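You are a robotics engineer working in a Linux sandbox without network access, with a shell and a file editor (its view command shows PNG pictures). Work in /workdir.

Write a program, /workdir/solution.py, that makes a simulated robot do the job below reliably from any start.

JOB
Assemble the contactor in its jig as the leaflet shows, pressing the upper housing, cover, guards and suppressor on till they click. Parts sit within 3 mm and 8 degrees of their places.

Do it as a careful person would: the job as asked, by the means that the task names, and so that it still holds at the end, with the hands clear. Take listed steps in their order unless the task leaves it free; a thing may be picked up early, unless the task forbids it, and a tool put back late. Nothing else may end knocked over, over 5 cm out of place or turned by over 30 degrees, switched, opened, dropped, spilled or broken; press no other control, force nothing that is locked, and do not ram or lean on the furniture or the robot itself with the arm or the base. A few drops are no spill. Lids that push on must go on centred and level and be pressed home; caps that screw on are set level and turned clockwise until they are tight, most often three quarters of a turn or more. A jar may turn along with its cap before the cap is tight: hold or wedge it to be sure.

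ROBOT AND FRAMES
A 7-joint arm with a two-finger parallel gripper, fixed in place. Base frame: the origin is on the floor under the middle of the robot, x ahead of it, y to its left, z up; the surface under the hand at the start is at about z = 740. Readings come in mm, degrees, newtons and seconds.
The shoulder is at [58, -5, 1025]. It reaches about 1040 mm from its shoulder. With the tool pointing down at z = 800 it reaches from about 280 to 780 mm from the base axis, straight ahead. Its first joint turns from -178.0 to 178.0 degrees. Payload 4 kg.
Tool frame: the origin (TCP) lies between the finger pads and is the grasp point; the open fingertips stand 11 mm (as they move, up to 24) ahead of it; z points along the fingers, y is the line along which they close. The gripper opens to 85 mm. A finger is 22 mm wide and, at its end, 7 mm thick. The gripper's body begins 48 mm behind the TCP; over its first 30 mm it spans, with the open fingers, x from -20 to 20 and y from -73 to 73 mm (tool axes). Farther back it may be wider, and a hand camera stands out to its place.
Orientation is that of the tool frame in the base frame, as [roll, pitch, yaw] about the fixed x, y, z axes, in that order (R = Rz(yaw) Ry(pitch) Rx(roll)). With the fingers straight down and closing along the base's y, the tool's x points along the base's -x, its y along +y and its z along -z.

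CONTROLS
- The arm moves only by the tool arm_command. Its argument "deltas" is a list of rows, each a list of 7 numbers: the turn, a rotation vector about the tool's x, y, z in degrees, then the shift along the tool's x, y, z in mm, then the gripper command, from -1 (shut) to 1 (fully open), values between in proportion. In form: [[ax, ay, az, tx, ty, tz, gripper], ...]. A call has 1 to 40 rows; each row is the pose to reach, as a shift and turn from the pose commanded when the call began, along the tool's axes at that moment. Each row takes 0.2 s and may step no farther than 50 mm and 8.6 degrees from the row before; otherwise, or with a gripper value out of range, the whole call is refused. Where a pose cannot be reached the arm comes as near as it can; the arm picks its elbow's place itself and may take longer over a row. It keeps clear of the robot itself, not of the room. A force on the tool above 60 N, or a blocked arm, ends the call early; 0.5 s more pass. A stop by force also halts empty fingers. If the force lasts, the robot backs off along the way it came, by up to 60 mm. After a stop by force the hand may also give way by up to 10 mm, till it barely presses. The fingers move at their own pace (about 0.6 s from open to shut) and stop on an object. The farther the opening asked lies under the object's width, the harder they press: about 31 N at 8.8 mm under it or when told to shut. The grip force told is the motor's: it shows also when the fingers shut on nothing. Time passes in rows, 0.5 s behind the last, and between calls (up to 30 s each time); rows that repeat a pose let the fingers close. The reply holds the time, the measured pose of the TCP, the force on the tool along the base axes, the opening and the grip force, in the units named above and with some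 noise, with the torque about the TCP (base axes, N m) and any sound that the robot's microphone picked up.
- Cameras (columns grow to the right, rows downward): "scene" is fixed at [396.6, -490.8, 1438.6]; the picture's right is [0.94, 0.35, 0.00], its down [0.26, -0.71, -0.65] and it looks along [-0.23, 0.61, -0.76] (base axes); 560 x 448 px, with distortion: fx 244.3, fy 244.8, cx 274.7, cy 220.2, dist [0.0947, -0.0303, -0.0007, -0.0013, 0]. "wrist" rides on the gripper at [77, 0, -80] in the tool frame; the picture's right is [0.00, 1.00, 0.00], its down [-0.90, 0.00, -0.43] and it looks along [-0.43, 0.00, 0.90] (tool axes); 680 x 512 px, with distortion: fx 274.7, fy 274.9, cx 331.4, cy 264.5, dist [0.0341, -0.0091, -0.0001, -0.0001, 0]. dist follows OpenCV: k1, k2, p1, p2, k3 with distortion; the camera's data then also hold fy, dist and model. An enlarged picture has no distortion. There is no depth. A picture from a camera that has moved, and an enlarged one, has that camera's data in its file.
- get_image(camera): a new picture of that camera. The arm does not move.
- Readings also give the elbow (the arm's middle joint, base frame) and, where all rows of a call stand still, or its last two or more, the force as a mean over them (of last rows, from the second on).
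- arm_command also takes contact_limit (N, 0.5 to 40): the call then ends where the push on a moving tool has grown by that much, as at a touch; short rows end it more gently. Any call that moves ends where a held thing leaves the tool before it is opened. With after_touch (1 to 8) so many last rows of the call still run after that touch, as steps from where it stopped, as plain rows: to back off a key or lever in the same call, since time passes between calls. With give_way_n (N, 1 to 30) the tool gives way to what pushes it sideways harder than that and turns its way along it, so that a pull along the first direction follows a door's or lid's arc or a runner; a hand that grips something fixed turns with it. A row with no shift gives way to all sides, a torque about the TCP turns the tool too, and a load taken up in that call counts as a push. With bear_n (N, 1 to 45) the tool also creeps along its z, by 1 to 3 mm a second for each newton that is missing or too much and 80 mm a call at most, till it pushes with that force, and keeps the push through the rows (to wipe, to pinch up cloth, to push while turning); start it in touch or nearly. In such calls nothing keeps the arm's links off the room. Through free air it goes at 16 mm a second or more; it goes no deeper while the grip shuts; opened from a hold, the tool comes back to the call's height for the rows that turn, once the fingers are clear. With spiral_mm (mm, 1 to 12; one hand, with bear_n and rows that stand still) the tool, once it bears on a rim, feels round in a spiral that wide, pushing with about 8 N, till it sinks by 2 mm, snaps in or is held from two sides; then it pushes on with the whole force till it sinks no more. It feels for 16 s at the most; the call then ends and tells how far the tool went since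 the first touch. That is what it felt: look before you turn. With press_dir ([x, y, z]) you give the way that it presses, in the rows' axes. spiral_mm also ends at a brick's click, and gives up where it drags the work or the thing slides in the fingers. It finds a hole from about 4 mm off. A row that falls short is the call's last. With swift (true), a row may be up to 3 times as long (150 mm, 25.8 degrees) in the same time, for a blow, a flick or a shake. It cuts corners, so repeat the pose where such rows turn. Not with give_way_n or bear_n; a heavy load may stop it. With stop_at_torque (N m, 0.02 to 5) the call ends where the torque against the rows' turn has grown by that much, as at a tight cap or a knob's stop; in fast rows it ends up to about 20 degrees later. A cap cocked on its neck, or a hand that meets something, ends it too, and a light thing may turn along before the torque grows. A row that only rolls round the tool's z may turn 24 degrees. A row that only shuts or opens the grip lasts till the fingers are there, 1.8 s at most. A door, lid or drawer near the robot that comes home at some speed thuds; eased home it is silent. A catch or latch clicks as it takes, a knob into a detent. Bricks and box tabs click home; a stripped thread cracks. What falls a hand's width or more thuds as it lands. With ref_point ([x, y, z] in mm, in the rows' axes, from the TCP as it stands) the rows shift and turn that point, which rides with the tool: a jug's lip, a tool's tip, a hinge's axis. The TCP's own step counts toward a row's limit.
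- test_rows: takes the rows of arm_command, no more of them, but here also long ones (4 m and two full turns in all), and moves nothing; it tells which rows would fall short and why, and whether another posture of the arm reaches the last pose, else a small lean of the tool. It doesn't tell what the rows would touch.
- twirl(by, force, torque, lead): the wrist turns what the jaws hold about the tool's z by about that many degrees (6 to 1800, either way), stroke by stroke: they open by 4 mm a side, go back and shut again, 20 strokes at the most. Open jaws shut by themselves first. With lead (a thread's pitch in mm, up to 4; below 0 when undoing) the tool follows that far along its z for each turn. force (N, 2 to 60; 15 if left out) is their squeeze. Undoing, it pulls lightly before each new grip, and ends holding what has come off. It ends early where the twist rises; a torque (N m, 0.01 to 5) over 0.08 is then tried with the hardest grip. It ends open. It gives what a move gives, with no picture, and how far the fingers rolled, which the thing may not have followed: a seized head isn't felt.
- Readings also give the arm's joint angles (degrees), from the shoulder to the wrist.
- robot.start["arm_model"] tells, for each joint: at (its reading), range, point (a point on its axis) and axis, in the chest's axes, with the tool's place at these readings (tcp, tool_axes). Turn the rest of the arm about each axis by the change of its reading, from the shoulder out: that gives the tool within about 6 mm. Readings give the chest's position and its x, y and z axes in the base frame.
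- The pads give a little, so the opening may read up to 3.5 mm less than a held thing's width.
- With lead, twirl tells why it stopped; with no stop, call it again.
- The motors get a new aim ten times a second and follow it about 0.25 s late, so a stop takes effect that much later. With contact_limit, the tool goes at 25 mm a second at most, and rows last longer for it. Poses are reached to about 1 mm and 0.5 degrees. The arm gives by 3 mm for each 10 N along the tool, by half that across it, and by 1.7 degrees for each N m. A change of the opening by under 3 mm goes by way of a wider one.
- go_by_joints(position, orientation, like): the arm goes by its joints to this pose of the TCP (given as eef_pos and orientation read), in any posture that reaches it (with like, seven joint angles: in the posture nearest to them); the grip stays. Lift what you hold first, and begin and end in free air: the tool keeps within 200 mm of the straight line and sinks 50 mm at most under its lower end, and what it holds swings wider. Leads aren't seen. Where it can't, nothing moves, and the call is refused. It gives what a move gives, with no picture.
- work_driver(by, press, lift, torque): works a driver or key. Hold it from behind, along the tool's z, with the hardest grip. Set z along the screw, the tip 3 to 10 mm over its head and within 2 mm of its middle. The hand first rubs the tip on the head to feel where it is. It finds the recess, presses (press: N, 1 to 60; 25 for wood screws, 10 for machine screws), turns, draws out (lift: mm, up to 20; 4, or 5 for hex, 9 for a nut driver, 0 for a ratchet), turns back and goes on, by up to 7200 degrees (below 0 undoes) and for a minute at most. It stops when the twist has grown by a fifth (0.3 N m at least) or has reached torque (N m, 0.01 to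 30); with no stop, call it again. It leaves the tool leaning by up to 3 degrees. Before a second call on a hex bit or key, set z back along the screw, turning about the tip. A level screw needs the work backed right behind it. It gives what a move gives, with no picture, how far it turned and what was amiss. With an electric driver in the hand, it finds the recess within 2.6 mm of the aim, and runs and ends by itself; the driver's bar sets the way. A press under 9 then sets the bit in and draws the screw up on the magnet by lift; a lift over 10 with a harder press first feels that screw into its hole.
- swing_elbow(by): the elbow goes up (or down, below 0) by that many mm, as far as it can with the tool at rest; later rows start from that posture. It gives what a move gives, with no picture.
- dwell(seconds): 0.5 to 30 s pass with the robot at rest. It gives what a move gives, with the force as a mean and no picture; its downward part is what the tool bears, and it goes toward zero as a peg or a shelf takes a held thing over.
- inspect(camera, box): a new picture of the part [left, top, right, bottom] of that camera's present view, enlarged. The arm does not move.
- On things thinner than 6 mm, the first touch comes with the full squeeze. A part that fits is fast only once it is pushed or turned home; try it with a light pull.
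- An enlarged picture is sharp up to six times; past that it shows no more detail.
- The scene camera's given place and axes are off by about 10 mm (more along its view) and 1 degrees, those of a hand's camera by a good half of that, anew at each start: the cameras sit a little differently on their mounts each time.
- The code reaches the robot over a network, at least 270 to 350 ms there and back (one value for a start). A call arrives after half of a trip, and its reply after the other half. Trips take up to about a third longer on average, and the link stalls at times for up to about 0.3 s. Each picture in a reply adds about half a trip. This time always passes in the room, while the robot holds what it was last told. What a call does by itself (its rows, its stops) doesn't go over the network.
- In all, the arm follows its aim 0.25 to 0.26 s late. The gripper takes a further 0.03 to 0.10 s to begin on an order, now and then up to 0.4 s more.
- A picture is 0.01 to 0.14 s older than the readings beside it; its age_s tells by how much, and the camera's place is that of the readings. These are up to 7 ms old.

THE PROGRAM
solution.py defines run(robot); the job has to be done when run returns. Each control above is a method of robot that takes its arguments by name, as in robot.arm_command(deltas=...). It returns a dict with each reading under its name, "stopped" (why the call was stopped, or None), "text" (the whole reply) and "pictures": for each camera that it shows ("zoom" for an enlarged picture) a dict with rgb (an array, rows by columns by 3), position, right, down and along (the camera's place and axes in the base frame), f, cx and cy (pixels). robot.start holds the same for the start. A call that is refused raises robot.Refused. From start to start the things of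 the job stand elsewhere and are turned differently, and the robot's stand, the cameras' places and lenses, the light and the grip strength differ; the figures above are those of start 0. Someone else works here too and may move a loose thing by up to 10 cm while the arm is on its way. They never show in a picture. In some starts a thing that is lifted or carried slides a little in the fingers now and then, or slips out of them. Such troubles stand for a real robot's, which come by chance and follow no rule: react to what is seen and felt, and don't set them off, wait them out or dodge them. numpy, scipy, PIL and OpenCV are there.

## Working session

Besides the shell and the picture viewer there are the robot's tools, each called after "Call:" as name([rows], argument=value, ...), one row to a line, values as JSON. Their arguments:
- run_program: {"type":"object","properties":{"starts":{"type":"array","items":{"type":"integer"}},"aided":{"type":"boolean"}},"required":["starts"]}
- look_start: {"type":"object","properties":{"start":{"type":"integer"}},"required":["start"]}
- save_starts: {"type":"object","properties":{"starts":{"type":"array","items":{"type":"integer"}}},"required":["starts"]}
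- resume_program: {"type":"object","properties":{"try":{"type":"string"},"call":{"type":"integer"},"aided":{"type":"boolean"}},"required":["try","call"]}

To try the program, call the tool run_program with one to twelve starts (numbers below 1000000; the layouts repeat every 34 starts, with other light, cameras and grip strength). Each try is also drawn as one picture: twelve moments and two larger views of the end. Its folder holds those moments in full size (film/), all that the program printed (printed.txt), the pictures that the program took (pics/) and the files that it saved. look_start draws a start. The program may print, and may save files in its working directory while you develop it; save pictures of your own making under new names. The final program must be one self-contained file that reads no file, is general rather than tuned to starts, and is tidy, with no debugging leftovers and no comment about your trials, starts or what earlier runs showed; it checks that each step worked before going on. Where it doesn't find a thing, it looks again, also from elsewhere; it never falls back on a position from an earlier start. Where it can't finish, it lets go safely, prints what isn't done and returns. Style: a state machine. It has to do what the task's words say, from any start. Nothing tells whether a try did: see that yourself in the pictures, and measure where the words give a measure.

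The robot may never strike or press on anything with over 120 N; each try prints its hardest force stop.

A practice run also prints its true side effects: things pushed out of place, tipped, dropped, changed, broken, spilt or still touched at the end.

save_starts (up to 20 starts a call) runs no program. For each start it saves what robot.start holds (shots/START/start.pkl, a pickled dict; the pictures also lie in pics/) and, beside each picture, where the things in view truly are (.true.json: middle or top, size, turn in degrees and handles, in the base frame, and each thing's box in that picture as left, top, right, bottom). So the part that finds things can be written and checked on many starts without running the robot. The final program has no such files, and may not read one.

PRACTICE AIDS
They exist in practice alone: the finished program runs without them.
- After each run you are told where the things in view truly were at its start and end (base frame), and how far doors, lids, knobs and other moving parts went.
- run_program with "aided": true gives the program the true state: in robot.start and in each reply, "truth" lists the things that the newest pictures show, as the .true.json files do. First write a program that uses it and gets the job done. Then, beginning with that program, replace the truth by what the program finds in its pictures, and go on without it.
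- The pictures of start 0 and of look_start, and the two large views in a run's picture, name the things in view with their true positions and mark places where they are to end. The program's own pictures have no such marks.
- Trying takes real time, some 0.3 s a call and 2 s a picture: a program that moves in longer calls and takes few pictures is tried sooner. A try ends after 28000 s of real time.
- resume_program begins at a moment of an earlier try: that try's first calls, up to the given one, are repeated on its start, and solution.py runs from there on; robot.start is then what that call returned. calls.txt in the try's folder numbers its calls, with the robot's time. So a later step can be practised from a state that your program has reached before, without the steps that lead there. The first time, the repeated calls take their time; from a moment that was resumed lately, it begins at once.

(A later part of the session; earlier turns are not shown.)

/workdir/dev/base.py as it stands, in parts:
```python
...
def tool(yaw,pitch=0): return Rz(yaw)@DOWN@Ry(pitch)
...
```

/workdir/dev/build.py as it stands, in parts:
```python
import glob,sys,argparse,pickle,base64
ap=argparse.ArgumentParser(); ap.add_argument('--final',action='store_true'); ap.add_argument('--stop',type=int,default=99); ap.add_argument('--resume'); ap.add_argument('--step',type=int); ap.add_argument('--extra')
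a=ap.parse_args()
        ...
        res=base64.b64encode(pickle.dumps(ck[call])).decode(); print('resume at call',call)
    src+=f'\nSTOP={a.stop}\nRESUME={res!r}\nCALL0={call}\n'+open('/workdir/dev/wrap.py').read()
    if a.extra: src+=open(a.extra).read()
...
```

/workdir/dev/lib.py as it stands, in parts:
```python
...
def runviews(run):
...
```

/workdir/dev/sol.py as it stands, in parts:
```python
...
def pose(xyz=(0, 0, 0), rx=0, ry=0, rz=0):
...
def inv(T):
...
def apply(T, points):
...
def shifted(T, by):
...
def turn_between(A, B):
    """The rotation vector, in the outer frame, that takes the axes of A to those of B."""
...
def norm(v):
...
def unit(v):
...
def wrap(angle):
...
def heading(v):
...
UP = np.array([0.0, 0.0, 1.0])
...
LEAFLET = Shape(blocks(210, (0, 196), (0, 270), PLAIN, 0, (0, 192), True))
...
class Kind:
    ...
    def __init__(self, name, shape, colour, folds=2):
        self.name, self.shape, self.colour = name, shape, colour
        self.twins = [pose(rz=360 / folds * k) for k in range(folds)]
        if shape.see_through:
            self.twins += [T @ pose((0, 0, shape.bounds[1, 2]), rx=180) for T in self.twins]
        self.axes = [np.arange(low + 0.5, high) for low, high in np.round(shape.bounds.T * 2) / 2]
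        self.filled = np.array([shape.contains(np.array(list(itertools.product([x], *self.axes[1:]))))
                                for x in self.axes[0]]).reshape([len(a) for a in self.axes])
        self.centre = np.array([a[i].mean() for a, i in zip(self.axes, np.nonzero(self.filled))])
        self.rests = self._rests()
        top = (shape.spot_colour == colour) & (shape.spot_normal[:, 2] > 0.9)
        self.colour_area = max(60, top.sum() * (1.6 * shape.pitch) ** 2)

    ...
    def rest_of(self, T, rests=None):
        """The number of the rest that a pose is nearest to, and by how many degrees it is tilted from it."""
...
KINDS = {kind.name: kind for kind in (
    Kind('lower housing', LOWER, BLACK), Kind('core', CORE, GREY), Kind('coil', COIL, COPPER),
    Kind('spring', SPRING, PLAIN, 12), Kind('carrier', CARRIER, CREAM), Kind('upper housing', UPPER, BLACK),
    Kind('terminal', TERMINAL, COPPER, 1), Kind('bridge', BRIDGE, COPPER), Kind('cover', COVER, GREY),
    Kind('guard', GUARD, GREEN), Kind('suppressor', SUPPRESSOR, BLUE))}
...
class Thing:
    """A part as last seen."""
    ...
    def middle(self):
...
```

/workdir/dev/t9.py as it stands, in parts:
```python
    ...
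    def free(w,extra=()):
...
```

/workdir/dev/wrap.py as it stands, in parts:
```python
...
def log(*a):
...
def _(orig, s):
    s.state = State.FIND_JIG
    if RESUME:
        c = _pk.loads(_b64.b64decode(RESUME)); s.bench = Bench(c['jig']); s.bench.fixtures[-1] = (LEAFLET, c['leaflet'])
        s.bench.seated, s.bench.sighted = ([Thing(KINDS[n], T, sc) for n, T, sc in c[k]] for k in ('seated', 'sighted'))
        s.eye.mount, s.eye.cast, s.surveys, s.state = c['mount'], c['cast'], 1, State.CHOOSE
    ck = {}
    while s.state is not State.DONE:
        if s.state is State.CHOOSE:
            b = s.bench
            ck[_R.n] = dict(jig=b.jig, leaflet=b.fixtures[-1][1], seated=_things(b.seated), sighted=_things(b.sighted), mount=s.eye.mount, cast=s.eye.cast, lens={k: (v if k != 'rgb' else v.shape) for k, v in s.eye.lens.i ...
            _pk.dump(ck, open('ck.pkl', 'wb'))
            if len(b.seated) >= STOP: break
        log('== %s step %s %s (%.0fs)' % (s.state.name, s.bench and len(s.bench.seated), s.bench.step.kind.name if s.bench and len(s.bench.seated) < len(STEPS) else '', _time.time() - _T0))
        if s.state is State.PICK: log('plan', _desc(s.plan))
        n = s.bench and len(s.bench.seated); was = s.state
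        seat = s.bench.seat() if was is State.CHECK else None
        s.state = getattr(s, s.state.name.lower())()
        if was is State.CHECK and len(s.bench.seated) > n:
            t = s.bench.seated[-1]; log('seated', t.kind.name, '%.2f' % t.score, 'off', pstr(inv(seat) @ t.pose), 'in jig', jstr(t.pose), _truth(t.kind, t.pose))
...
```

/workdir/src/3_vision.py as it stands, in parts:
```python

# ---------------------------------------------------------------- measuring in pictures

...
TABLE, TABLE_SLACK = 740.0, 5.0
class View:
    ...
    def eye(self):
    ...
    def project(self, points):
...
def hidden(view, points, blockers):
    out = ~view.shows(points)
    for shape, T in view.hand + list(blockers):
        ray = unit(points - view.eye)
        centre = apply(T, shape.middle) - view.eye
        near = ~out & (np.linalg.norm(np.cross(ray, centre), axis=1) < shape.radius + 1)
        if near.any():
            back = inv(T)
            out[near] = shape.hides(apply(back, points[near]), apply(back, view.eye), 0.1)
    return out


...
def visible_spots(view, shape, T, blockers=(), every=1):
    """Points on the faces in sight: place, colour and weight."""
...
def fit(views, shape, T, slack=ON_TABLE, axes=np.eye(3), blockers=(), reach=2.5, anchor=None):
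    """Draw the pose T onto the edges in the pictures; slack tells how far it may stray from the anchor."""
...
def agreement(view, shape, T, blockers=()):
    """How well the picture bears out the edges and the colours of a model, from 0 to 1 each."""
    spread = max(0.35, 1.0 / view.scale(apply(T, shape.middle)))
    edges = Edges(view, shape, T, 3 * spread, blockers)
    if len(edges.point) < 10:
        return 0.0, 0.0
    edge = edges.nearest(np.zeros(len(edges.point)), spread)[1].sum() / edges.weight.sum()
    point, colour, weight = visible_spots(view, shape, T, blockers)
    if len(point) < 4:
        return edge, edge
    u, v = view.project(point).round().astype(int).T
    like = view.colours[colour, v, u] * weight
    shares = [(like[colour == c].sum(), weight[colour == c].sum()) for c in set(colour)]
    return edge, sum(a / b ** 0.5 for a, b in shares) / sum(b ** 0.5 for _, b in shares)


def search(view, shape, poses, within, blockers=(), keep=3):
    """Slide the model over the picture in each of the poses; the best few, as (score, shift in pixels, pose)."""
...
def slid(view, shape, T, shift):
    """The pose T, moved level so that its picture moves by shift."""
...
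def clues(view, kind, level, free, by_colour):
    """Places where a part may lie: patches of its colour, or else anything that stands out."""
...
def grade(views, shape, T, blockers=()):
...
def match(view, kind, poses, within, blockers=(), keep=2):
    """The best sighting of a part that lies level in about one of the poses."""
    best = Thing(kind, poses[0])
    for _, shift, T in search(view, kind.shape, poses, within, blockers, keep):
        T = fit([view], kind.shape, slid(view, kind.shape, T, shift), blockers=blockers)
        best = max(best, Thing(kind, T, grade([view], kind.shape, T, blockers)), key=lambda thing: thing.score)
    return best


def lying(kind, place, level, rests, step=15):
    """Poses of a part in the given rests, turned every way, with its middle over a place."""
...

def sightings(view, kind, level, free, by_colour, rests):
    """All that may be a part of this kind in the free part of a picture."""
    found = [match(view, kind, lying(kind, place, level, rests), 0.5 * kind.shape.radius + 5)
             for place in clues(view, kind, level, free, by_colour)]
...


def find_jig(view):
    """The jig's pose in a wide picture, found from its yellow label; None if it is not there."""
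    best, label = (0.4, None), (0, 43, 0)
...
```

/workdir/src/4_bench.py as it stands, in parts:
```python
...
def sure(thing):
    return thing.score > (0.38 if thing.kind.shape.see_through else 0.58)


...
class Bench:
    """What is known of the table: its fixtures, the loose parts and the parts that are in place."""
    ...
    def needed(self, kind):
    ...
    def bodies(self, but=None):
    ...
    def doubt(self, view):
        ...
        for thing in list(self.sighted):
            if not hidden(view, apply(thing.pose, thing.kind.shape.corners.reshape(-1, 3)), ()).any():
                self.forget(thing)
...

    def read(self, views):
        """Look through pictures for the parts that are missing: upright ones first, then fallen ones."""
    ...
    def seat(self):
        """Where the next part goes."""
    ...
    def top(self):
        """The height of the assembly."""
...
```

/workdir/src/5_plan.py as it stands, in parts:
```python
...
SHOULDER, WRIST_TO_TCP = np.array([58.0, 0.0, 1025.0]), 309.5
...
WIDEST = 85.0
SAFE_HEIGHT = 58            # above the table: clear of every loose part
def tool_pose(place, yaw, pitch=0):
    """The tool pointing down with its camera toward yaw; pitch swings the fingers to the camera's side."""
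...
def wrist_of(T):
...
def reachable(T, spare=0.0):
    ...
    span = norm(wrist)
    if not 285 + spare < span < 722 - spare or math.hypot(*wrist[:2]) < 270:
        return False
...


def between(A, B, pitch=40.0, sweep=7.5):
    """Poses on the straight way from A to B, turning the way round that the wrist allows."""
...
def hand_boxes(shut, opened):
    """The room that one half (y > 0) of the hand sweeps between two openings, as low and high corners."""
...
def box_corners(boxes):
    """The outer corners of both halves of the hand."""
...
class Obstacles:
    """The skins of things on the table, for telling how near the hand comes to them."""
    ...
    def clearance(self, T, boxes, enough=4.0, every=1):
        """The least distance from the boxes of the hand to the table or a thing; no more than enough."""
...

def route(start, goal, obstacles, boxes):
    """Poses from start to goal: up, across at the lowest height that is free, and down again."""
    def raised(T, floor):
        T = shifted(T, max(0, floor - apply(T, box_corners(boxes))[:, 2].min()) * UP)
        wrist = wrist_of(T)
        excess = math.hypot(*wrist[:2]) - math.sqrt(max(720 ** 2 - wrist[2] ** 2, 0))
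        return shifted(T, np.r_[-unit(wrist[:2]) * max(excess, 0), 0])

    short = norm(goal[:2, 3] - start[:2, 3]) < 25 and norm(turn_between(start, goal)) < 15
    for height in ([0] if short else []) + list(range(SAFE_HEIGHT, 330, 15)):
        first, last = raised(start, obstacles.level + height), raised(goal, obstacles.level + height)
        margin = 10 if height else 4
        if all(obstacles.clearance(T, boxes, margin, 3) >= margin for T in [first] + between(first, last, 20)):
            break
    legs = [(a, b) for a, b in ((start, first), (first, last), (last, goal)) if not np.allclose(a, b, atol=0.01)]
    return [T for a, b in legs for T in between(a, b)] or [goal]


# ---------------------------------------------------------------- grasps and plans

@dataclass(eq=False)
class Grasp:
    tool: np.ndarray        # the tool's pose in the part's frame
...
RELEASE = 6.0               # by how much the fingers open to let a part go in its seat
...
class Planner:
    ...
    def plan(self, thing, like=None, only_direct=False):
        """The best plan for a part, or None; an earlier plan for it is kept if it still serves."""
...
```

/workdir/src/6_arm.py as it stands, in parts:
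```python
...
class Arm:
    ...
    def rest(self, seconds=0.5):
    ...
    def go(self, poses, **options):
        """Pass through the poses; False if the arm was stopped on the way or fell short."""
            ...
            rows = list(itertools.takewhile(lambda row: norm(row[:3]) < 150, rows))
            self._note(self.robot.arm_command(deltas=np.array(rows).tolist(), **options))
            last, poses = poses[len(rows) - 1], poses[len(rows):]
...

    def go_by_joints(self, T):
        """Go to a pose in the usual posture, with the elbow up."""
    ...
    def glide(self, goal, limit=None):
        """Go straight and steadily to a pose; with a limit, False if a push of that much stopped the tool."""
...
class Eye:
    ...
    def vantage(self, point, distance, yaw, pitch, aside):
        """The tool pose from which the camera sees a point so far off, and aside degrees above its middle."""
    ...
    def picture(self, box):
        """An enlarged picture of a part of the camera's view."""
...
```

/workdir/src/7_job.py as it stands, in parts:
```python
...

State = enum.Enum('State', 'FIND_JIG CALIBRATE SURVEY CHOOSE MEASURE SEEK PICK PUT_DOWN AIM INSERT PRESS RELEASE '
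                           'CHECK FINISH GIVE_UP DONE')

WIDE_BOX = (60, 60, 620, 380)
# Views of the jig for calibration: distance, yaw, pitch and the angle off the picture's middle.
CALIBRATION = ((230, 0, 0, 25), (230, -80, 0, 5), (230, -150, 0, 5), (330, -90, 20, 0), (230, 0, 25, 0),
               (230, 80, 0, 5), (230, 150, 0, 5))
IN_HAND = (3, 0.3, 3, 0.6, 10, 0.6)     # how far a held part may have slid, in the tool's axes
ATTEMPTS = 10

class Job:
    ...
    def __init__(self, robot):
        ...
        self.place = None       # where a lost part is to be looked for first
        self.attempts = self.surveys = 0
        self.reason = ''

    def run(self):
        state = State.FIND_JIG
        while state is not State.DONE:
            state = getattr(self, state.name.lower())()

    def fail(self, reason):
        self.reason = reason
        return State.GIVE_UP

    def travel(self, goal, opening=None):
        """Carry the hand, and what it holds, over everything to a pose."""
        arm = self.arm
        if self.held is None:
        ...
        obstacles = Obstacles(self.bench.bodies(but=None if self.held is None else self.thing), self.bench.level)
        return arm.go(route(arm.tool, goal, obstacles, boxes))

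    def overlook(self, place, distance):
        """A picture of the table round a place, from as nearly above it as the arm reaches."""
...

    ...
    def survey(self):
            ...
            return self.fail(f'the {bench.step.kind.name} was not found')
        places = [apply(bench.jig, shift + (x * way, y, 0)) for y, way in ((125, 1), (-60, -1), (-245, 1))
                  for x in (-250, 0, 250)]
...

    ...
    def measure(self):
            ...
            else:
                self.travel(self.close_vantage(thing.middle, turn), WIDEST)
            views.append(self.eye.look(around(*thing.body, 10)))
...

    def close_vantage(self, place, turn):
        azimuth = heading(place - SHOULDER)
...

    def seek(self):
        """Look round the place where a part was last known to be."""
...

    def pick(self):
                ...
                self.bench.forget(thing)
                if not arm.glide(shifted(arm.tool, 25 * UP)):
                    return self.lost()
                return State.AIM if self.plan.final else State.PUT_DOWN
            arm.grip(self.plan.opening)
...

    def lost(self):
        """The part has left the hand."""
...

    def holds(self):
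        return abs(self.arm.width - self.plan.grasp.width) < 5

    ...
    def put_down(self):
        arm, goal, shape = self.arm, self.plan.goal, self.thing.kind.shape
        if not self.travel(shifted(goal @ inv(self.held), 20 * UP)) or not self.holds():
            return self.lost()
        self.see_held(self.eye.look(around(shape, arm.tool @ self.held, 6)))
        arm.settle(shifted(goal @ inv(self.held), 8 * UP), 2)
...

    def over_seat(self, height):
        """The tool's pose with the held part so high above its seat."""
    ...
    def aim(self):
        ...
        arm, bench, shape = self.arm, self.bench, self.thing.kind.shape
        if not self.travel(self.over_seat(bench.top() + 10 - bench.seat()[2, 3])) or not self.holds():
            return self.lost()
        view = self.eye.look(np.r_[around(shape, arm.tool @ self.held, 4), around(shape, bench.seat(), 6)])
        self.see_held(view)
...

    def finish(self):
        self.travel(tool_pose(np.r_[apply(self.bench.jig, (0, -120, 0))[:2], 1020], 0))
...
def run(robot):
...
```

```bash
cd /workdir && python - <<'E'
def sub(p,*pairs):
    s=open(p).read()
    for a,b in zip(pairs[::2],pairs[1::2]):
        assert a in s,(p,a)
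        s=s.replace(a,b)
    open(p,'w').write(s)
open('dev/ed.py','w').write('''def sub(p,*pairs):
    p='/workdir/'+p; s=open(p).read()
    for a,b in zip(pairs[::2],pairs[1::2]):
        assert a in s,(p,a)
        s=s.replace(a,b)
    open(p,'w').write(s)
def cut(p,start,end,new):
    p='/workdir/'+p; s=open(p).read(); a=s.index(start); b=s.index(end,a+1) if end else len(s)
    open(p,'w').write(s[:a]+new+s[b:])
''')
E
cd dev && python - <<'E'
from ed import *
sub('src/3_vision.py','''    point, colour, weight = visible_spots(view, shape, T, blockers)
    if len(point) < 4:
''','''    if shape.see_through:
        edge = min(1.0, 1.45 * edge)        # thin bright wire shows only part of its edges
    point, colour, weight = visible_spots(view, shape, T, blockers)
    if len(point) < 4:
''')
sub('src/4_bench.py',"thing.score > (0.38 if thing.kind.shape.see_through else 0.58)","thing.score > 0.56")
sub('src/5_plan.py',"if not 285 + spare < span < 722 - spare or math.hypot(*wrist[:2]) < 270:","if not 265 + spare < span < 722 - spare or math.hypot(*wrist[:2]) < 250 + spare:")
cut('src/5_plan.py','def route(','# ------','''def route(start, goal, obstacles, boxes):
    """Poses from start to goal: up, across at the lowest height that is free, and down again."""
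    def in_reach(T):
        wrist = wrist_of(T)
        radius = math.hypot(*wrist[:2])
        allowed = np.clip(radius, 255, math.sqrt(max(722 ** 2 - wrist[2] ** 2, 0)))
        return shifted(T, np.r_[unit(wrist[:2]) * (allowed - radius), 0])

    def raised(T, floor):
        return in_reach(shifted(T, max(0, floor - apply(T, box_corners(boxes))[:, 2].min()) * UP))

    short = norm(goal[:2, 3] - start[:2, 3]) < 25 and norm(turn_between(start, goal)) < 15
    for height in ([0] if short else []) + list(range(SAFE_HEIGHT, 330, 15)):
        first, last = raised(start, obstacles.level + height), raised(goal, obstacles.level + height)
        margin = 10 if height else 4
        if all(obstacles.clearance(in_reach(T), boxes, margin, 3) >= margin for T in [first] + between(first, last, 20)):
            break
    stops = [start, first, *(in_reach(T) for T in between(first, last, 35, 7)), goal]
    return [T for a, b in zip(stops, stops[1:]) if not np.allclose(a, b, atol=0.01) for T in between(a, b)] or [goal]


''')
sub('src/6_arm.py',"deltas=np.array(rows).tolist()","deltas=np.round(rows, 3).tolist()")
cut('src/7_job.py','State = enum','WIDE_BOX','''State = enum.Enum('State', 'FIND_JIG CALIBRATE SURVEY CHOOSE MEASURE SEEK PICK PUT_DOWN AIM INSERT PRESS RELEASE '
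                           'CHECK RECOVER FINISH GIVE_UP DONE')


class Stopped(Exception):
    """The arm did not get where it was sent, or the part left the hand on the way."""


''')
cut('src/7_job.py','    def run(self):','    def fail','''    def run(self):
        state = State.FIND_JIG
        while state is not State.DONE:
            state = self.advance(state)

    def advance(self, state):
        try:
            return getattr(self, state.name.lower())()
        except (Stopped, self.arm.robot.Refused):
            return State.DONE if state in (State.FINISH, State.GIVE_UP) else State.RECOVER

''')
sub('src/7_job.py',"        return arm.go(route(arm.tool, goal, obstacles, boxes))\n",'''        if not arm.go(route(arm.tool, goal, obstacles, boxes)) or (self.held is not None and not self.holds()):
            raise Stopped
''',"self.attempts = self.surveys = 0","self.attempts = self.surveys = self.stops = 0")
cut('src/7_job.py','    def overlook','    def find_jig','''    def vantage(self, place, distance, yaw, pitch, aside):
        """The free pose within reach that is nearest to the given one for looking at a place."""
        obstacles = Obstacles(self.bench.bodies(), self.bench.level)
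        azimuth = heading(place - SHOULDER)
        changes = itertools.product((1, 1.25, 1.6), (0, 0.5, 1), range(-40, 61, 5))
        for farther, turn, slant in sorted(changes, key=lambda c: 80 * c[0] + 20 * c[1] + abs(c[2])):
            T = self.eye.vantage(place, farther * distance, yaw + turn * wrap(azimuth - yaw), pitch + slant, aside)
            if reachable(T, 15) and obstacles.clearance(T, hand_boxes(0, WIDEST), 15) >= 15:
                return T
        raise Stopped

    def overlook(self, place, distance):
        """A picture of the table round a place, from as nearly above it as the arm reaches."""
        self.travel(self.vantage(place, distance, heading(self.bench.jig[:, 1]), 9.5, 16), WIDEST)
        return self.eye.picture((161, 57, 501, 313))

''')
cut('src/7_job.py','    def close_vantage','    def seek','')
sub('src/7_job.py',"self.travel(self.close_vantage(thing.middle, turn), WIDEST)","self.travel(self.vantage(thing.middle, 185, heading(thing.middle - SHOULDER) + turn, 0, 0), WIDEST)",
"((125, 1), (-60, -1), (-245, 1))","((135, 1), (-50, -1), (-235, 1))",
'''                if not arm.glide(shifted(arm.tool, 25 * UP)):
                    return self.lost()
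''','''                if not arm.glide(shifted(arm.tool, 25 * UP)):
                    raise Stopped
''',
'''        if not self.travel(shifted(goal @ inv(self.held), 20 * UP)) or not self.holds():
            return self.lost()
''','''        self.travel(shifted(goal @ inv(self.held), 20 * UP))
''',
'''        if not self.travel(self.over_seat(bench.top() + 10 - bench.seat()[2, 3])) or not self.holds():
            return self.lost()
''','''        self.travel(self.over_seat(bench.top() + 10 - bench.seat()[2, 3]))
''')
cut('src/7_job.py','    def lost','    def holds','')
sub('src/7_job.py','''    def finish(self):''','''    def recover(self):
        """After a stop on the way: see whether the part is still held, get clear and start afresh."""
        arm = self.arm
        self.stops += 1
        if self.stops > 25:
            return self.fail('the arm was stopped too often')
        arm.rest(1)
        if self.held is not None and not self.holds():
            self.place, self.held = apply(arm.tool, (0, 0, 20)), None
            return State.SEEK
        high = shifted(arm.tool, max(0, TABLE + 240 - arm.tool[2, 3]) * UP)
        arm.go(list(itertools.takewhile(reachable, between(arm.tool, high, 20))))
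        arm.go_by_joints(pose(rz=heading(arm.tool[:, 3])) @ tool_pose((520, 0, TABLE + 290), 0))
        if self.held is not None:
            return State.AIM if self.plan.final else State.PUT_DOWN
        return State.CHOOSE if self.surveys else State.FIND_JIG

    def finish(self):''')
sub('dev/wrap.py',"s.state = getattr(s, s.state.name.lower())()","""s.state = s.advance(s.state)
        if _time.time() - _T0 > LIMIT or s.attempts > TRIES or s.stops > TRIES: log('dev stop'); break""")
sub('dev/build.py',"ap.add_argument('--extra')","ap.add_argument('--extra'); ap.add_argument('--limit',type=int,default=2400); ap.add_argument('--tries',type=int,default=2)","STOP={a.stop}","LIMIT={a.limit}\\nTRIES={a.tries}\\nSTOP={a.stop}")
E
cat > t15.py <<'E'
from lib import *
W=runviews('015_start0'); ws=[w for w in W.values() if w.info['state']=='SURVEY']
b=Bench(ws[0].info['jig']); b.fixtures[-1]=(LEAFLET,b.jig@pose((-17.18,185.18,0)))
t=time.time(); 
import cProfile,pstats
cProfile.run('b.read(ws[:9])','/tmp/p'); print(time.time()-t)
for k in KINDS.values(): print('  ', k.name, b.needed(k), ' '.join('%.2f[%d,%d r%d]' % (t.score, *t.middle[:2], k.rest_of(t.pose)[0]) for t in b.sighted if t.kind is k))
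pstats.Stats('/tmp/p').sort_stats('cumtime').print_stats(16)
E
python t15.py | cut -c1-150
```

```text
71.70635557174683
   lower housing 1 0.60[680,385 r0]
   core 1 0.66[574,401 r0] 0.54[603,230 r0] 0.41[829,413 r0] 0.36[780,285 r0] 0.34[686,307 r0] 0.33[484,274 r0] 0.32[721,401 r0] 0.31[766,315 r0]
   coil 1 0.79[458,168 r0]
   spring 1 0.87[442,103 r0]
   carrier 1 0.71[534,324 r0]
   upper housing 1 0.77[446,288 r0]
   terminal 6 0.79[553,-174 r0] 0.76[697,110 r0] 0.71[599,-39 r0] 0.61[644,-17 r0] 0.57[429,-123 r0] 0.49[787,46 r4] 0.39[653,142 r3] 0.35[794,400 r4]
   bridge 3 0.80[501,195 r0] 0.70[666,134 r2] 0.64[351,160 r0] 0.31[558,-71 r0] 0.31[637,166 r0]
   cover 1 0.81[659,279 r0]
   guard 2 0.86[699,-86 r0] 0.82[729,-161 r0]
   suppressor 1 0.83[518,-1 r0]
Mon Dec 21 17:47:31 2026    /tmp/p

         15960581 function calls in 71.688 seconds

   Ordered by: cumulative time
   List reduced from 222 to 16 due to restriction <16>

   ncalls  tottime  percall  cumtime  percall filename:lineno(function)
        1    0.000    0.000   71.692   71.692 {built-in method builtins.exec}
        1    0.001    0.001   71.692   71.692 <string>:1(<module>)
        1    0.136    0.136   71.691   71.691 /workdir/dev/sol.py:775(read)
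       95    0.015    0.000   67.747    0.713 /workdir/dev/sol.py:661(sightings)
      477    0.044    0.000   62.668    0.131 /workdir/dev/sol.py:646(match)
      477    5.127    0.011   43.001    0.090 /workdir/dev/sol.py:537(search)
    17125    4.159    0.000   20.478    0.001 /workdir/dev/sol.py:422(visible_edges)
    31974    1.846    0.000   17.240    0.001 /workdir/dev/sol.py:410(hidden)
      954    0.705    0.001   15.090    0.016 /workdir/dev/sol.py:496(fit)
     3805    1.890    0.000   12.912    0.003 /workdir/dev/sol.py:459(__init__)
   558321   11.535    0.000   11.535    0.000 {method 'reduce' of 'numpy.ufunc' objects}
    14268    1.132    0.000   10.896    0.001 /workdir/dev/sol.py:443(visible_spots)
    13842    0.043    0.000    5.480    0.000 {method 'mean' of 'numpy.ndarray' objects}
```

```bash
cd /workdir/dev && python - <<'E'
from ed import *
cut('src/3_vision.py','def sightings','def find_jig','''def in_sight(view, thing):
    return not hidden(view, apply(thing.pose, thing.kind.shape.corners.reshape(-1, 3)), ()).any()


def sightings(view, kind, level, free, by_colour, rests):
    """All that may be a part of this kind in the free part of a picture."""
    found = [match(view, kind, lying(kind, place, level, rests), 0.5 * kind.shape.radius + 5)
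             for place in clues(view, kind, level, free, by_colour)]
    return [thing for thing in found
            if in_sight(view, thing) and free[tuple(view.project(thing.middle)[::-1].astype(int))]]


''')
sub('src/3_vision.py','''    for _, shift, T in search(view, kind.shape, poses, within, blockers, keep):
        T = fit([view], kind.shape, slid(view, kind.shape, T, shift), blockers=blockers)
        best = max(best, Thing(kind, T, grade([view], kind.shape, T, blockers)), key=lambda thing: thing.score)
''','''    for score, shift, T in search(view, kind.shape, poses, within, blockers, keep):
        if score > 0.3:
            T = fit([view], kind.shape, slid(view, kind.shape, T, shift), blockers=blockers)
            best = max(best, Thing(kind, T, grade([view], kind.shape, T, blockers)), key=lambda thing: thing.score)
''')
sub('src/4_bench.py',"if not hidden(view, apply(thing.pose, thing.kind.shape.corners.reshape(-1, 3)), ()).any():","if in_sight(view, thing):")
sub('src/3_vision.py','''    for shape, T in view.hand + list(blockers):
        ray = unit(points - view.eye)
        centre = apply(T, shape.middle) - view.eye
        near = ~out & (np.linalg.norm(np.cross(ray, centre), axis=1) < shape.radius + 1)
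''','''    rays = unit(points - view.eye)
    for shape, T in view.hand + list(blockers):
        centre = apply(T, shape.middle) - view.eye
        near = ~out & (centre @ centre - np.square(rays @ centre) < (shape.radius + 1) ** 2)
''')
E
python build.py --stop 6
```

```text
1695 lines
```

Call:
run_program(starts=[0], aided=true)

```text
start 0: the program ran to its end; ended at 488 s after 232 calls; force stops 0; side effects: none; picture: runs/016_start0/film.png
truly, at the start (base frame, mm): lower housing middle [681.0, 383.0, 763.0], turned -169.0 degrees; magnet core middle [575.0, 402.0, 755.0], turned 48.0 degrees; copper coil middle [459.0, 169.0, 751.0], turned 175.0 degrees; return spring middle [442.0, 103.0, 747.0], turned 30.0 degrees; contact carrier middle [534.0, 324.0, 757.0], turned -13.0 degrees; brass terminal middle [349.0, 69.0, 748.0], turned 99.0 degrees; brass terminal middle [429.0, -124.0, 748.0], turned 33.0 degrees; brass terminal middle [599.0, -40.0, 748.0], turned 5.0 degrees; brass terminal middle [644.0, -17.0, 748.0], turned 52.0 degrees; brass terminal middle [697.0, 110.0, 748.0], turned 106.0 degrees; brass terminal middle [553.0, -175.0, 748.0], turned 49.0 degrees; contact bridge middle [502.0, 196.0, 751.0], turned 82.0 degrees; contact bridge middle [352.0, 161.0, 751.0], turned 45.0 degrees; contact bridge middle [666.0, 134.0, 744.0], turned 102.0 degrees; upper housing middle [447.0, 288.0, 758.0], turned 86.0 degrees; arc cover middle [659.0, 279.0, 755.0], turned -132.0 degrees
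truly, at the end (base frame, mm): lower housing middle [480.0, 165.0, 767.0], turned -74.0 degrees; copper coil middle [476.0, 163.0, 766.0], turned -73.0 degrees; return spring middle [462.0, 159.0, 765.0], turned 106.0 degrees; contact carrier middle [447.0, 155.0, 766.0], turned -74.0 degrees; brass terminal middle [349.0, 69.0, 748.0], turned 99.0 degrees; brass terminal middle [429.0, -124.0, 748.0], turned 33.0 degrees; brass terminal middle [599.0, -40.0, 748.0], turned 5.0 degrees; brass terminal middle [644.0, -17.0, 748.0], turned 52.0 degrees; brass terminal middle [697.0, 110.0, 748.0], turned 106.0 degrees; brass terminal middle [553.0, -175.0, 748.0], turned 49.0 degrees; contact bridge middle [470.0, 233.0, 744.0], turned 11.0 degrees; contact bridge middle [352.0, 161.0, 751.0], turned 45.0 degrees; contact bridge middle [666.0, 134.0, 744.0], turned 102.0 degrees; upper housing middle [451.0, 156.0, 767.0], turned 106.0 degrees; arc cover middle [659.0, 279.0, 755.0], turned -132.0 degrees; finger guard middle [729.0, -161.0, 749.0], turned -18.0 degrees
dev: 6 seated, 232 calls, 690s
```

```bash
cd /workdir/runs/016_start0 && sed -n '/^read/,$p' log.txt | grep -v inspect | sed 's/  */ /g; s/\[ /[/g' | cut -c1-170 | head -120
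```

```text
read 50s leaflet [-17.18 185.23 0. ] r[0. 0. 0.]
 lower housing 1 0.79[680,383 r0]
 core 1 0.67[574,401 r0] 0.37[681,309 r0] 0.37[807,412 r0] 0.34[649,332 r0] 0.33[486,291 r0] 0.33[765,40 r0]
 coil 1 0.79[458,168 r0]
 spring 1 0.80[440,104 r0]
 carrier 1 0.73[534,323 r0]
 upper housing 1 0.60[449,287 r0]
 terminal 6 0.77[644,-17 r0] 0.76[553,-174 r0] 0.73[697,109 r0] 0.71[599,-39 r0] 0.67[349,68 r0] 0.64[429,-123 r0]
 bridge 3 0.81[501,195 r0] 0.80[352,160 r0] 0.66[667,134 r2] 0.31[570,-71 r0]
 cover 1 0.74[659,279 r0]
 guard 2 0.86[699,-86 r0] 0.82[729,-161 r0]
 suppressor 1 0.82[518,-2 r0]
== CHOOSE step 0 lower housing (178s)
== MEASURE step 0 lower housing (178s)
 57 t145 arm17 [-202.6 66.7 85.22] r[180. 0.1 100.9] F [-0.8, -0.9, -0.5] w 68.0 
relocated lower housing 0.69 [680.38 382.98 740.24] r[0.1 -0. 10.9] moved [-0.38 -0.24 -0.09] truth-est [0.63 0.08 -0.24] yaw 0.1 tilt 0
== PICK step 0 lower housing (202s)
plan close y w54 ahead [0. 0. -1.] cam [1. -0. -0.] tip [-20. 0. 22.2] open 68 final True gap 0.0 cost 4.9
 60 t148 arm1 [-206.6 65.51 84.62] r[180. 0.1 100.9] F [-0.6, -0.6, -0.1] w 68.0 
 61 t151 arm10 {'contact_limit': 4} [-205.9 66.61 65.62] r[-179.9 -0.3 100.4] F [0.4, -0.7, 0.1] w 68.0 
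 62 t154 arm12 {'contact_limit': 4} [-205.7 66.71 42.22] r[-179.5 -0.1 100.9] F [0.3, -1.0, -0.5] w 68.0 
 63 t156 arm1 [-205.9 66.61 42.72] r[-179.4 -0.2 100.9] F [0.0, 0.4, -0.1] w 54.1 
 64 t158 arm3 part [-209.54 85.61 15.69] r[0.6 -0.1 100.9] F [-0.1, -0.6, -0.4] w 54.1 
== AIM step 0 lower housing (216s)
 65 t161 arm14 part [1.6 -2.72 17.85] r[0.3 0.3 180. ] F [0.1, 0.4, -0.6] w 54.1 
held True slid [-0. 0.13 0.23] [-0.28 0.12 -0.03] grade 0.72 (was 0.68) truth-est [-0.63 0.36 -0.1 ] yaw -0.0 tilt 1
host moved [0. 0. 0.] r[0. 0. 0.] seat [0. 0. 10.] r[0. 0. 0.]
== INSERT step 0 lower housing (226s)
 68 t165 arm1 part [-0.56 0.33 19.08] r[0. 0.2 -180. ] F [0.3, 0.4, -0.5] w 54.1 
 69 t167 arm4 {'contact_limit': 4} part [0.16 0.18 12.15] r[-0.2 -0.3 -180. ] F [-0.3, 0.3, -0.7] w 54.1 
 70 t169 arm7 {'contact_limit': 5} part [-0.43 0.4 0.35] r[-0.1 -0.3 -180. ] F [-0.8, 0.2, 1.5] w 54.1 
== RELEASE step 0 lower housing (234s)
 72 t172 arm1 part [-0.43 0.48 0.35] r[-0.2 -0.3 -180. ] F [0.5, 0.6, 0.7] w 54.1 
 74 t174 arm1 [19.25 0.2 52.82] r[-179.9 -0.2 180. ] F [1.1, -0.6, -1.2] w 60.6 
 75 t176 arm3 [19.85 0.4 87.02] r[-180. -0.2 179.9] F [0.1, 0.5, 0.8] w 60.6 
== CHECK step 0 lower housing (243s)
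 76 t177 arm1 [20.15 -0.6 112.12] r[-180. -0.2 180. ] F [-0.1, -0.9, 0.1] w 84.9 
seated lower housing 0.70 off [-0.51 0.07 -0.12] r[-0. -0.3 -179.7] in jig [-0.51 0.07 9.88] r[-0. -0.3 -179.7] truth-est [-0.01 0.35 -0.16] yaw -0.4 tilt 0
== CHOOSE step 1 core (248s)
== MEASURE step 1 core (249s)
 79 t183 arm8 [-228.2 -20.44 83.72] r[179.9 0. 137.9] F [-0.2, -1.0, 0.6] w 30.3 
relocated core 0.64 [574.36 401.41 740.17] r[-0. 0. 47.9] moved [-0.27 -0.35 -0.11] truth-est [0.64 0.59 -0.17] yaw 0.1 tilt 0
== PICK step 1 core (255s)
plan close y w16 ahead [0. 0. -1.] cam [1. -0. -0.] tip [0. 0. 17.02] open 30 final True gap 0.0 cost 2.4
 82 t187 arm1 [-228.59 -19.54 82.42] r[179.9 0. 137.9] F [0.4, 0.3, 0.0] w 30.3 
 83 t190 arm14 {'contact_limit': 4} [-228.3 -20.24 57.02] r[179.9 0.1 137.9] F [0.1, -1.1, 0.1] w 30.3 
 84 t193 arm8 {'contact_limit': 4} [-228.3 -19.84 40.62] r[-179.7 -0.2 137.4] F [0.1, -0.4, -0.2] w 30.3 
 85 t194 arm1 [-228.3 -19.84 40.62] r[-179.7 -0.2 137.4] F [-0.1, 0.1, -0.2] w 16.1 
 86 t196 arm3 part [227.64 19.34 10.74] r[0.1 0.2 -42.9] F [-0.7, 0.6, -1.8] w 16.1 
== AIM step 1 core (265s)
 87 t198 arm10 part [0.56 0.42 54.5 ] r[-0.1 0.2 0.1] F [-0.3, 0.7, -1.7] w 16.1 
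held True slid [-0.55 0.08 0.8 ] [-0.06 -0.28 -0.23] grade 0.68 (was 0.65) truth-est [-0.43 0.73 0.63] yaw 0.3 tilt 0
host moved [-0.37 -0.07 0.01] r[0. -0. -0.] seat [-0.12 0.14 12.89] r[-0. -0.3 -179.7]
== INSERT step 1 core (273s)
 90 t202 arm4 {'contact_limit': 4} part [0.73 -0.05 45.09] r[0.1 -0. 0.3] F [0.6, -1.0, -1.1] w 16.1 
 91 t204 arm1 part [-0.57 -0.44 45.2 ] r[0.1 -0. -0.2] F [-0.5, 0.6, -0.8] w 16.1 
 92 t205 arm1 part [0.67 0.75 45.69] r[0.1 0.1 -0.2] F [-0.5, 0.3, -1.3] w 16.1 
 93 t206 arm1 part [-0.37 0.16 45.1 ] r[0.1 -0. -0.2] F [-0.3, 0.6, 0.4] w 16.1 
 94 t207 arm1 part [0.84 0.24 45.89] r[0.1 -0. 0.3] F [1.0, 0.5, -1.1] w 16.1 
 95 t208 arm1 part [1.06 -0.35 45.49] r[0.1 0.1 -0.2] F [-0.3, -0.8, -2.0] w 16.1 
 96 t209 arm1 part [-0.36 0.16 46. ] r[0.1 -0. -0.2] F [-0.2, 0.6, -1.2] w 16.1 
 97 t215 arm24 {'contact_limit': 5} part [0.04 -0.45 0.5 ] r[-0.2 0.1 0.2] F [-0.9, 0.0, 2.5] w 16.1 
== RELEASE step 1 core (288s)
 99 t217 arm1 part [0.04 -0.45 0.5 ] r[-0.2 0.1 0.3] F [-0.4, -0.7, 2.2] w 16.1 
 101 t220 arm1 part [0.02 -0.53 0.5 ] r[-0.3 -0. 0.3] F [0.2, 0.7, -0.3] w 16.1 
 103 t222 arm1 [-0.55 0.34 53.92] r[179.7 -0.8 -179.6] F [0.6, -0.1, -0.5] w 22.5 
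 104 t224 arm4 [-0.05 -0.06 92.62] r[179.7 -0.8 -179.7] F [0.1, 0.6, 0.9] w 22.5 
== CHECK step 1 core (299s)
 105 t226 arm1 [-1.95 -0.35 117.52] r[179.9 -0.7 -179.6] F [-0.4, 0.1, 0.3] w 85.6 
seated core 0.69 off [0.12 -0.67 0.06] r[-0.1 0. 0.2] in jig [-0.24 0.81 12.95] r[-0.1 -0.2 -179.5] truth-est [-0.74 0.57 0.77] yaw 0.4 tilt 0
== CHOOSE step 2 coil (302s)
== MEASURE step 2 coil (304s)
 108 t232 arm14 [5.34 -135.37 79.72] r[-179.8 -0.3 85.3] F [1.0, -0.4, 0.1] w 52.3 
relocated coil 0.71 [458.38 168.69 740.09] r[0. -0. -4.5] moved [-0.21 0.2 -0.16] truth-est [0.62 0.31 -0.49] yaw -0.5 tilt 0
== PICK step 2 coil (310s)
plan close y w38 ahead [0. 0. -1.] cam [1. -0. -0.] tip [0. 0. 7.12] open 52 final True gap 0.0 cost 2.5
 111 t236 arm1 [4.74 -137.17 81.12] r[180. 0.2 85.5] F [-0.8, -0.3, 0.6] w 52.3 
 112 t240 arm18 {'contact_limit': 4} [4.34 -136.57 45.52] r[180. 0.2 85.5] F [0.6, -0.1, 0.5] w 52.3 
 113 t243 arm8 {'contact_limit': 4} [4.54 -136.67 29.62] r[-179.9 -0.2 85. ] F [-0.3, 0.3, 0.1] w 52.3 
 114 t245 arm1 [3.74 -136.97 29.82] r[179.7 -0.4 85.1] F [0.2, -0.3, 0.0] w 38.0 
 115 t246 arm3 part [-2.56 137.42 2.31] r[-0.4 -0.1 -95.4] F [-0.3, -0.9, -0.7] w 38.0 
== AIM step 2 coil (321s)
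 116 t251 arm17 part [0.18 -0.33 41.96] r[-0.1 0. -0.1] F [-0.7, -0.2, -0.3] w 38.0 
held True slid [0.23 0.07 0.21] [0.23 0.1 -0.24] grade 0.74 (was 0.67) truth-est [-0.27 0.51 0.31] yaw 0.4 tilt 0
host moved [-0.13 0.13 0. ] r[-0. -0. 0.] seat [-0.07 0.66 22.95] r[-0.1 -0.2 -179.5]
== INSERT step 2 coil (332s)
 119 t256 arm10 {'contact_limit': 4} part [0.14 -0.25 21.65] r[0.1 -0.2 -0. ] F [0.6, -0.1, -1.5] w 38.0 
 120 t259 arm12 {'contact_limit': 5} part [0.3 0.13 0.65] r[0. -0.1 -0. ] F [-0.7, 0.3, 2.1] w 38.0 
== RELEASE step 2 coil (342s)
 122 t262 arm1 part [0.35 0.03 0.65] r[0. -0.2 -0. ] F [0.3, 0.4, 2.2] w 38.0 
 124 t264 arm1 [-0.05 0.24 52.42] r[-179.8 -0.3 -179.7] F [-1.0, 0.3, -0.1] w 44.6 
 125 t266 arm4 [-0.35 0.24 91.12] r[-179.9 -0.3 -179.7] F [0.5, 0.6, 0.1] w 44.6 
== CHECK step 2 coil (351s)
 126 t268 arm1 [-0.05 -1.16 115.82] r[179.8 -0.4 -179.6] F [-0.9, 0.3, -0.2] w 85.3 
seated coil 0.82 off [0.29 0.21 0.11] r[0.1 -0. 0.1] in jig [-0.36 0.44 23.07] r[-0. -0.3 -179.4] truth-est [-0.39 0.44 0.25] yaw 0.2 tilt 0
== CHOOSE step 3 spring (356s)
== MEASURE step 3 spring (369s)
 129 t284 arm14 [70.1 -153.02 81.82] r[-179.9 0.4 87.2] F [-0.3, 0.3, 0.1] w 45.5 
relocated spring 0.94 [443.28 103.25 740.18] r[-0. 0. 91.7] moved [2.31 -0.97 -0.11] truth-est [-1.28 -0.25 -0.18] yaw -61.7 tilt 0
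 132 t290 arm14 [68.51 -150.71 81.52] r[179.8 0.1 -178.3] F [0.1, 0.6, -0.5] w 45.5 
relocated spring 0.75 [443.07 107.34 740.17] r[-0.1 -0. -87.3] moved [-0.2 4.09 -0.01] truth-est [-1.08 -4.34 -0.17] yaw -62.7 tilt 0
 135 t297 arm21 [67.1 -152.71 82.32] r[179.8 0. 37. ] F [0.1, -0.5, 0.0] w 45.5 
 136 t299 arm5 [65.41 -151.61 80.92] r[180. -0.1 2.7] F [-0.2, -0.2, 0.5] w 45.5 
relocated spring 0.87 [443.61 102.98 740.15] r[-0.1 -0. -114.8] moved [0.55 -4.36 -0.02] truth-est [-1.63 0.02 -0.15] yaw -35.2 tilt 0
 139 t303 arm4 [68.91 -151.11 81.92] r[-179.9 0. -25.2] F [-0.2, 0.2, 0.2] w 45.5 
relocated spring 0.89 [441.99 104.75 740.15] r[-0.1 -0. 9.9] moved [-1.64 1.78 0. ] truth-est [0.01 -1.76 -0.15] yaw 20.1 tilt 0
== PICK step 3 spring (399s)
plan close y w31 ahead [0. 0. -1.] cam [1. -0. -0.] tip [0. 0. 5.09] open 45 final True gap 0.0 cost 3.4
 142 t310 arm18 [68.7 -153.81 82.42] r[179.8 0.1 99.6] F [0.0, 0.2, -0.2] w 45.5 
 143 t315 arm22 {'contact_limit': 4} [68. -153.21 38.42] r[179.8 0.2 99.6] F [-0.4, -1.4, -0.8] w 45.5 
 144 t317 arm6 {'contact_limit': 4} [68. -153.51 27.72] r[-179.8 -0.2 100. ] F [0.8, 0.3, 0.4] w 45.5 
 145 t319 arm1 [67.9 -153.41 27.92] r[-179.8 -0.3 100. ] F [-0.8, 0.7, -0.5] w 30.9 
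 146 t320 arm3 part [-66.12 153.99 -16.38] r[-0. -0. -80.6] F [0.7, 0.1, -0.2] w 30.9 
== AIM step 3 spring (414s)
 147 t324 arm15 part [-1.22 0.44 21.31] r[-0.1 -0.1 -0.2] F [0.9, 0.2, 0.5] w 30.9 
held True slid [0.01 0.06 -0.23] [-0.03 -1.1 -0.01] grade 1.00 (was 1.00) truth-est [0.21 -0.28 -0.39] yaw 18.4 tilt 0
host moved [-0.13 0.04 0.02] r[0. 0. -0.1] seat [-0.14 0.39 42.09] r[-0. -0.2 -179.4]
== INSERT step 3 spring (423s)
 150 t327 arm1 part [0.82 -0.49 23.63] r[0.3 0.1 -0.1] F [-0.5, -0.3, 0.0] w 30.9 
 151 t328 arm1 part [-0.68 -0.05 21.84] r[-0.3 -0.1 0.4] F [0.2, 0.9, -0.4] w 30.9 
```

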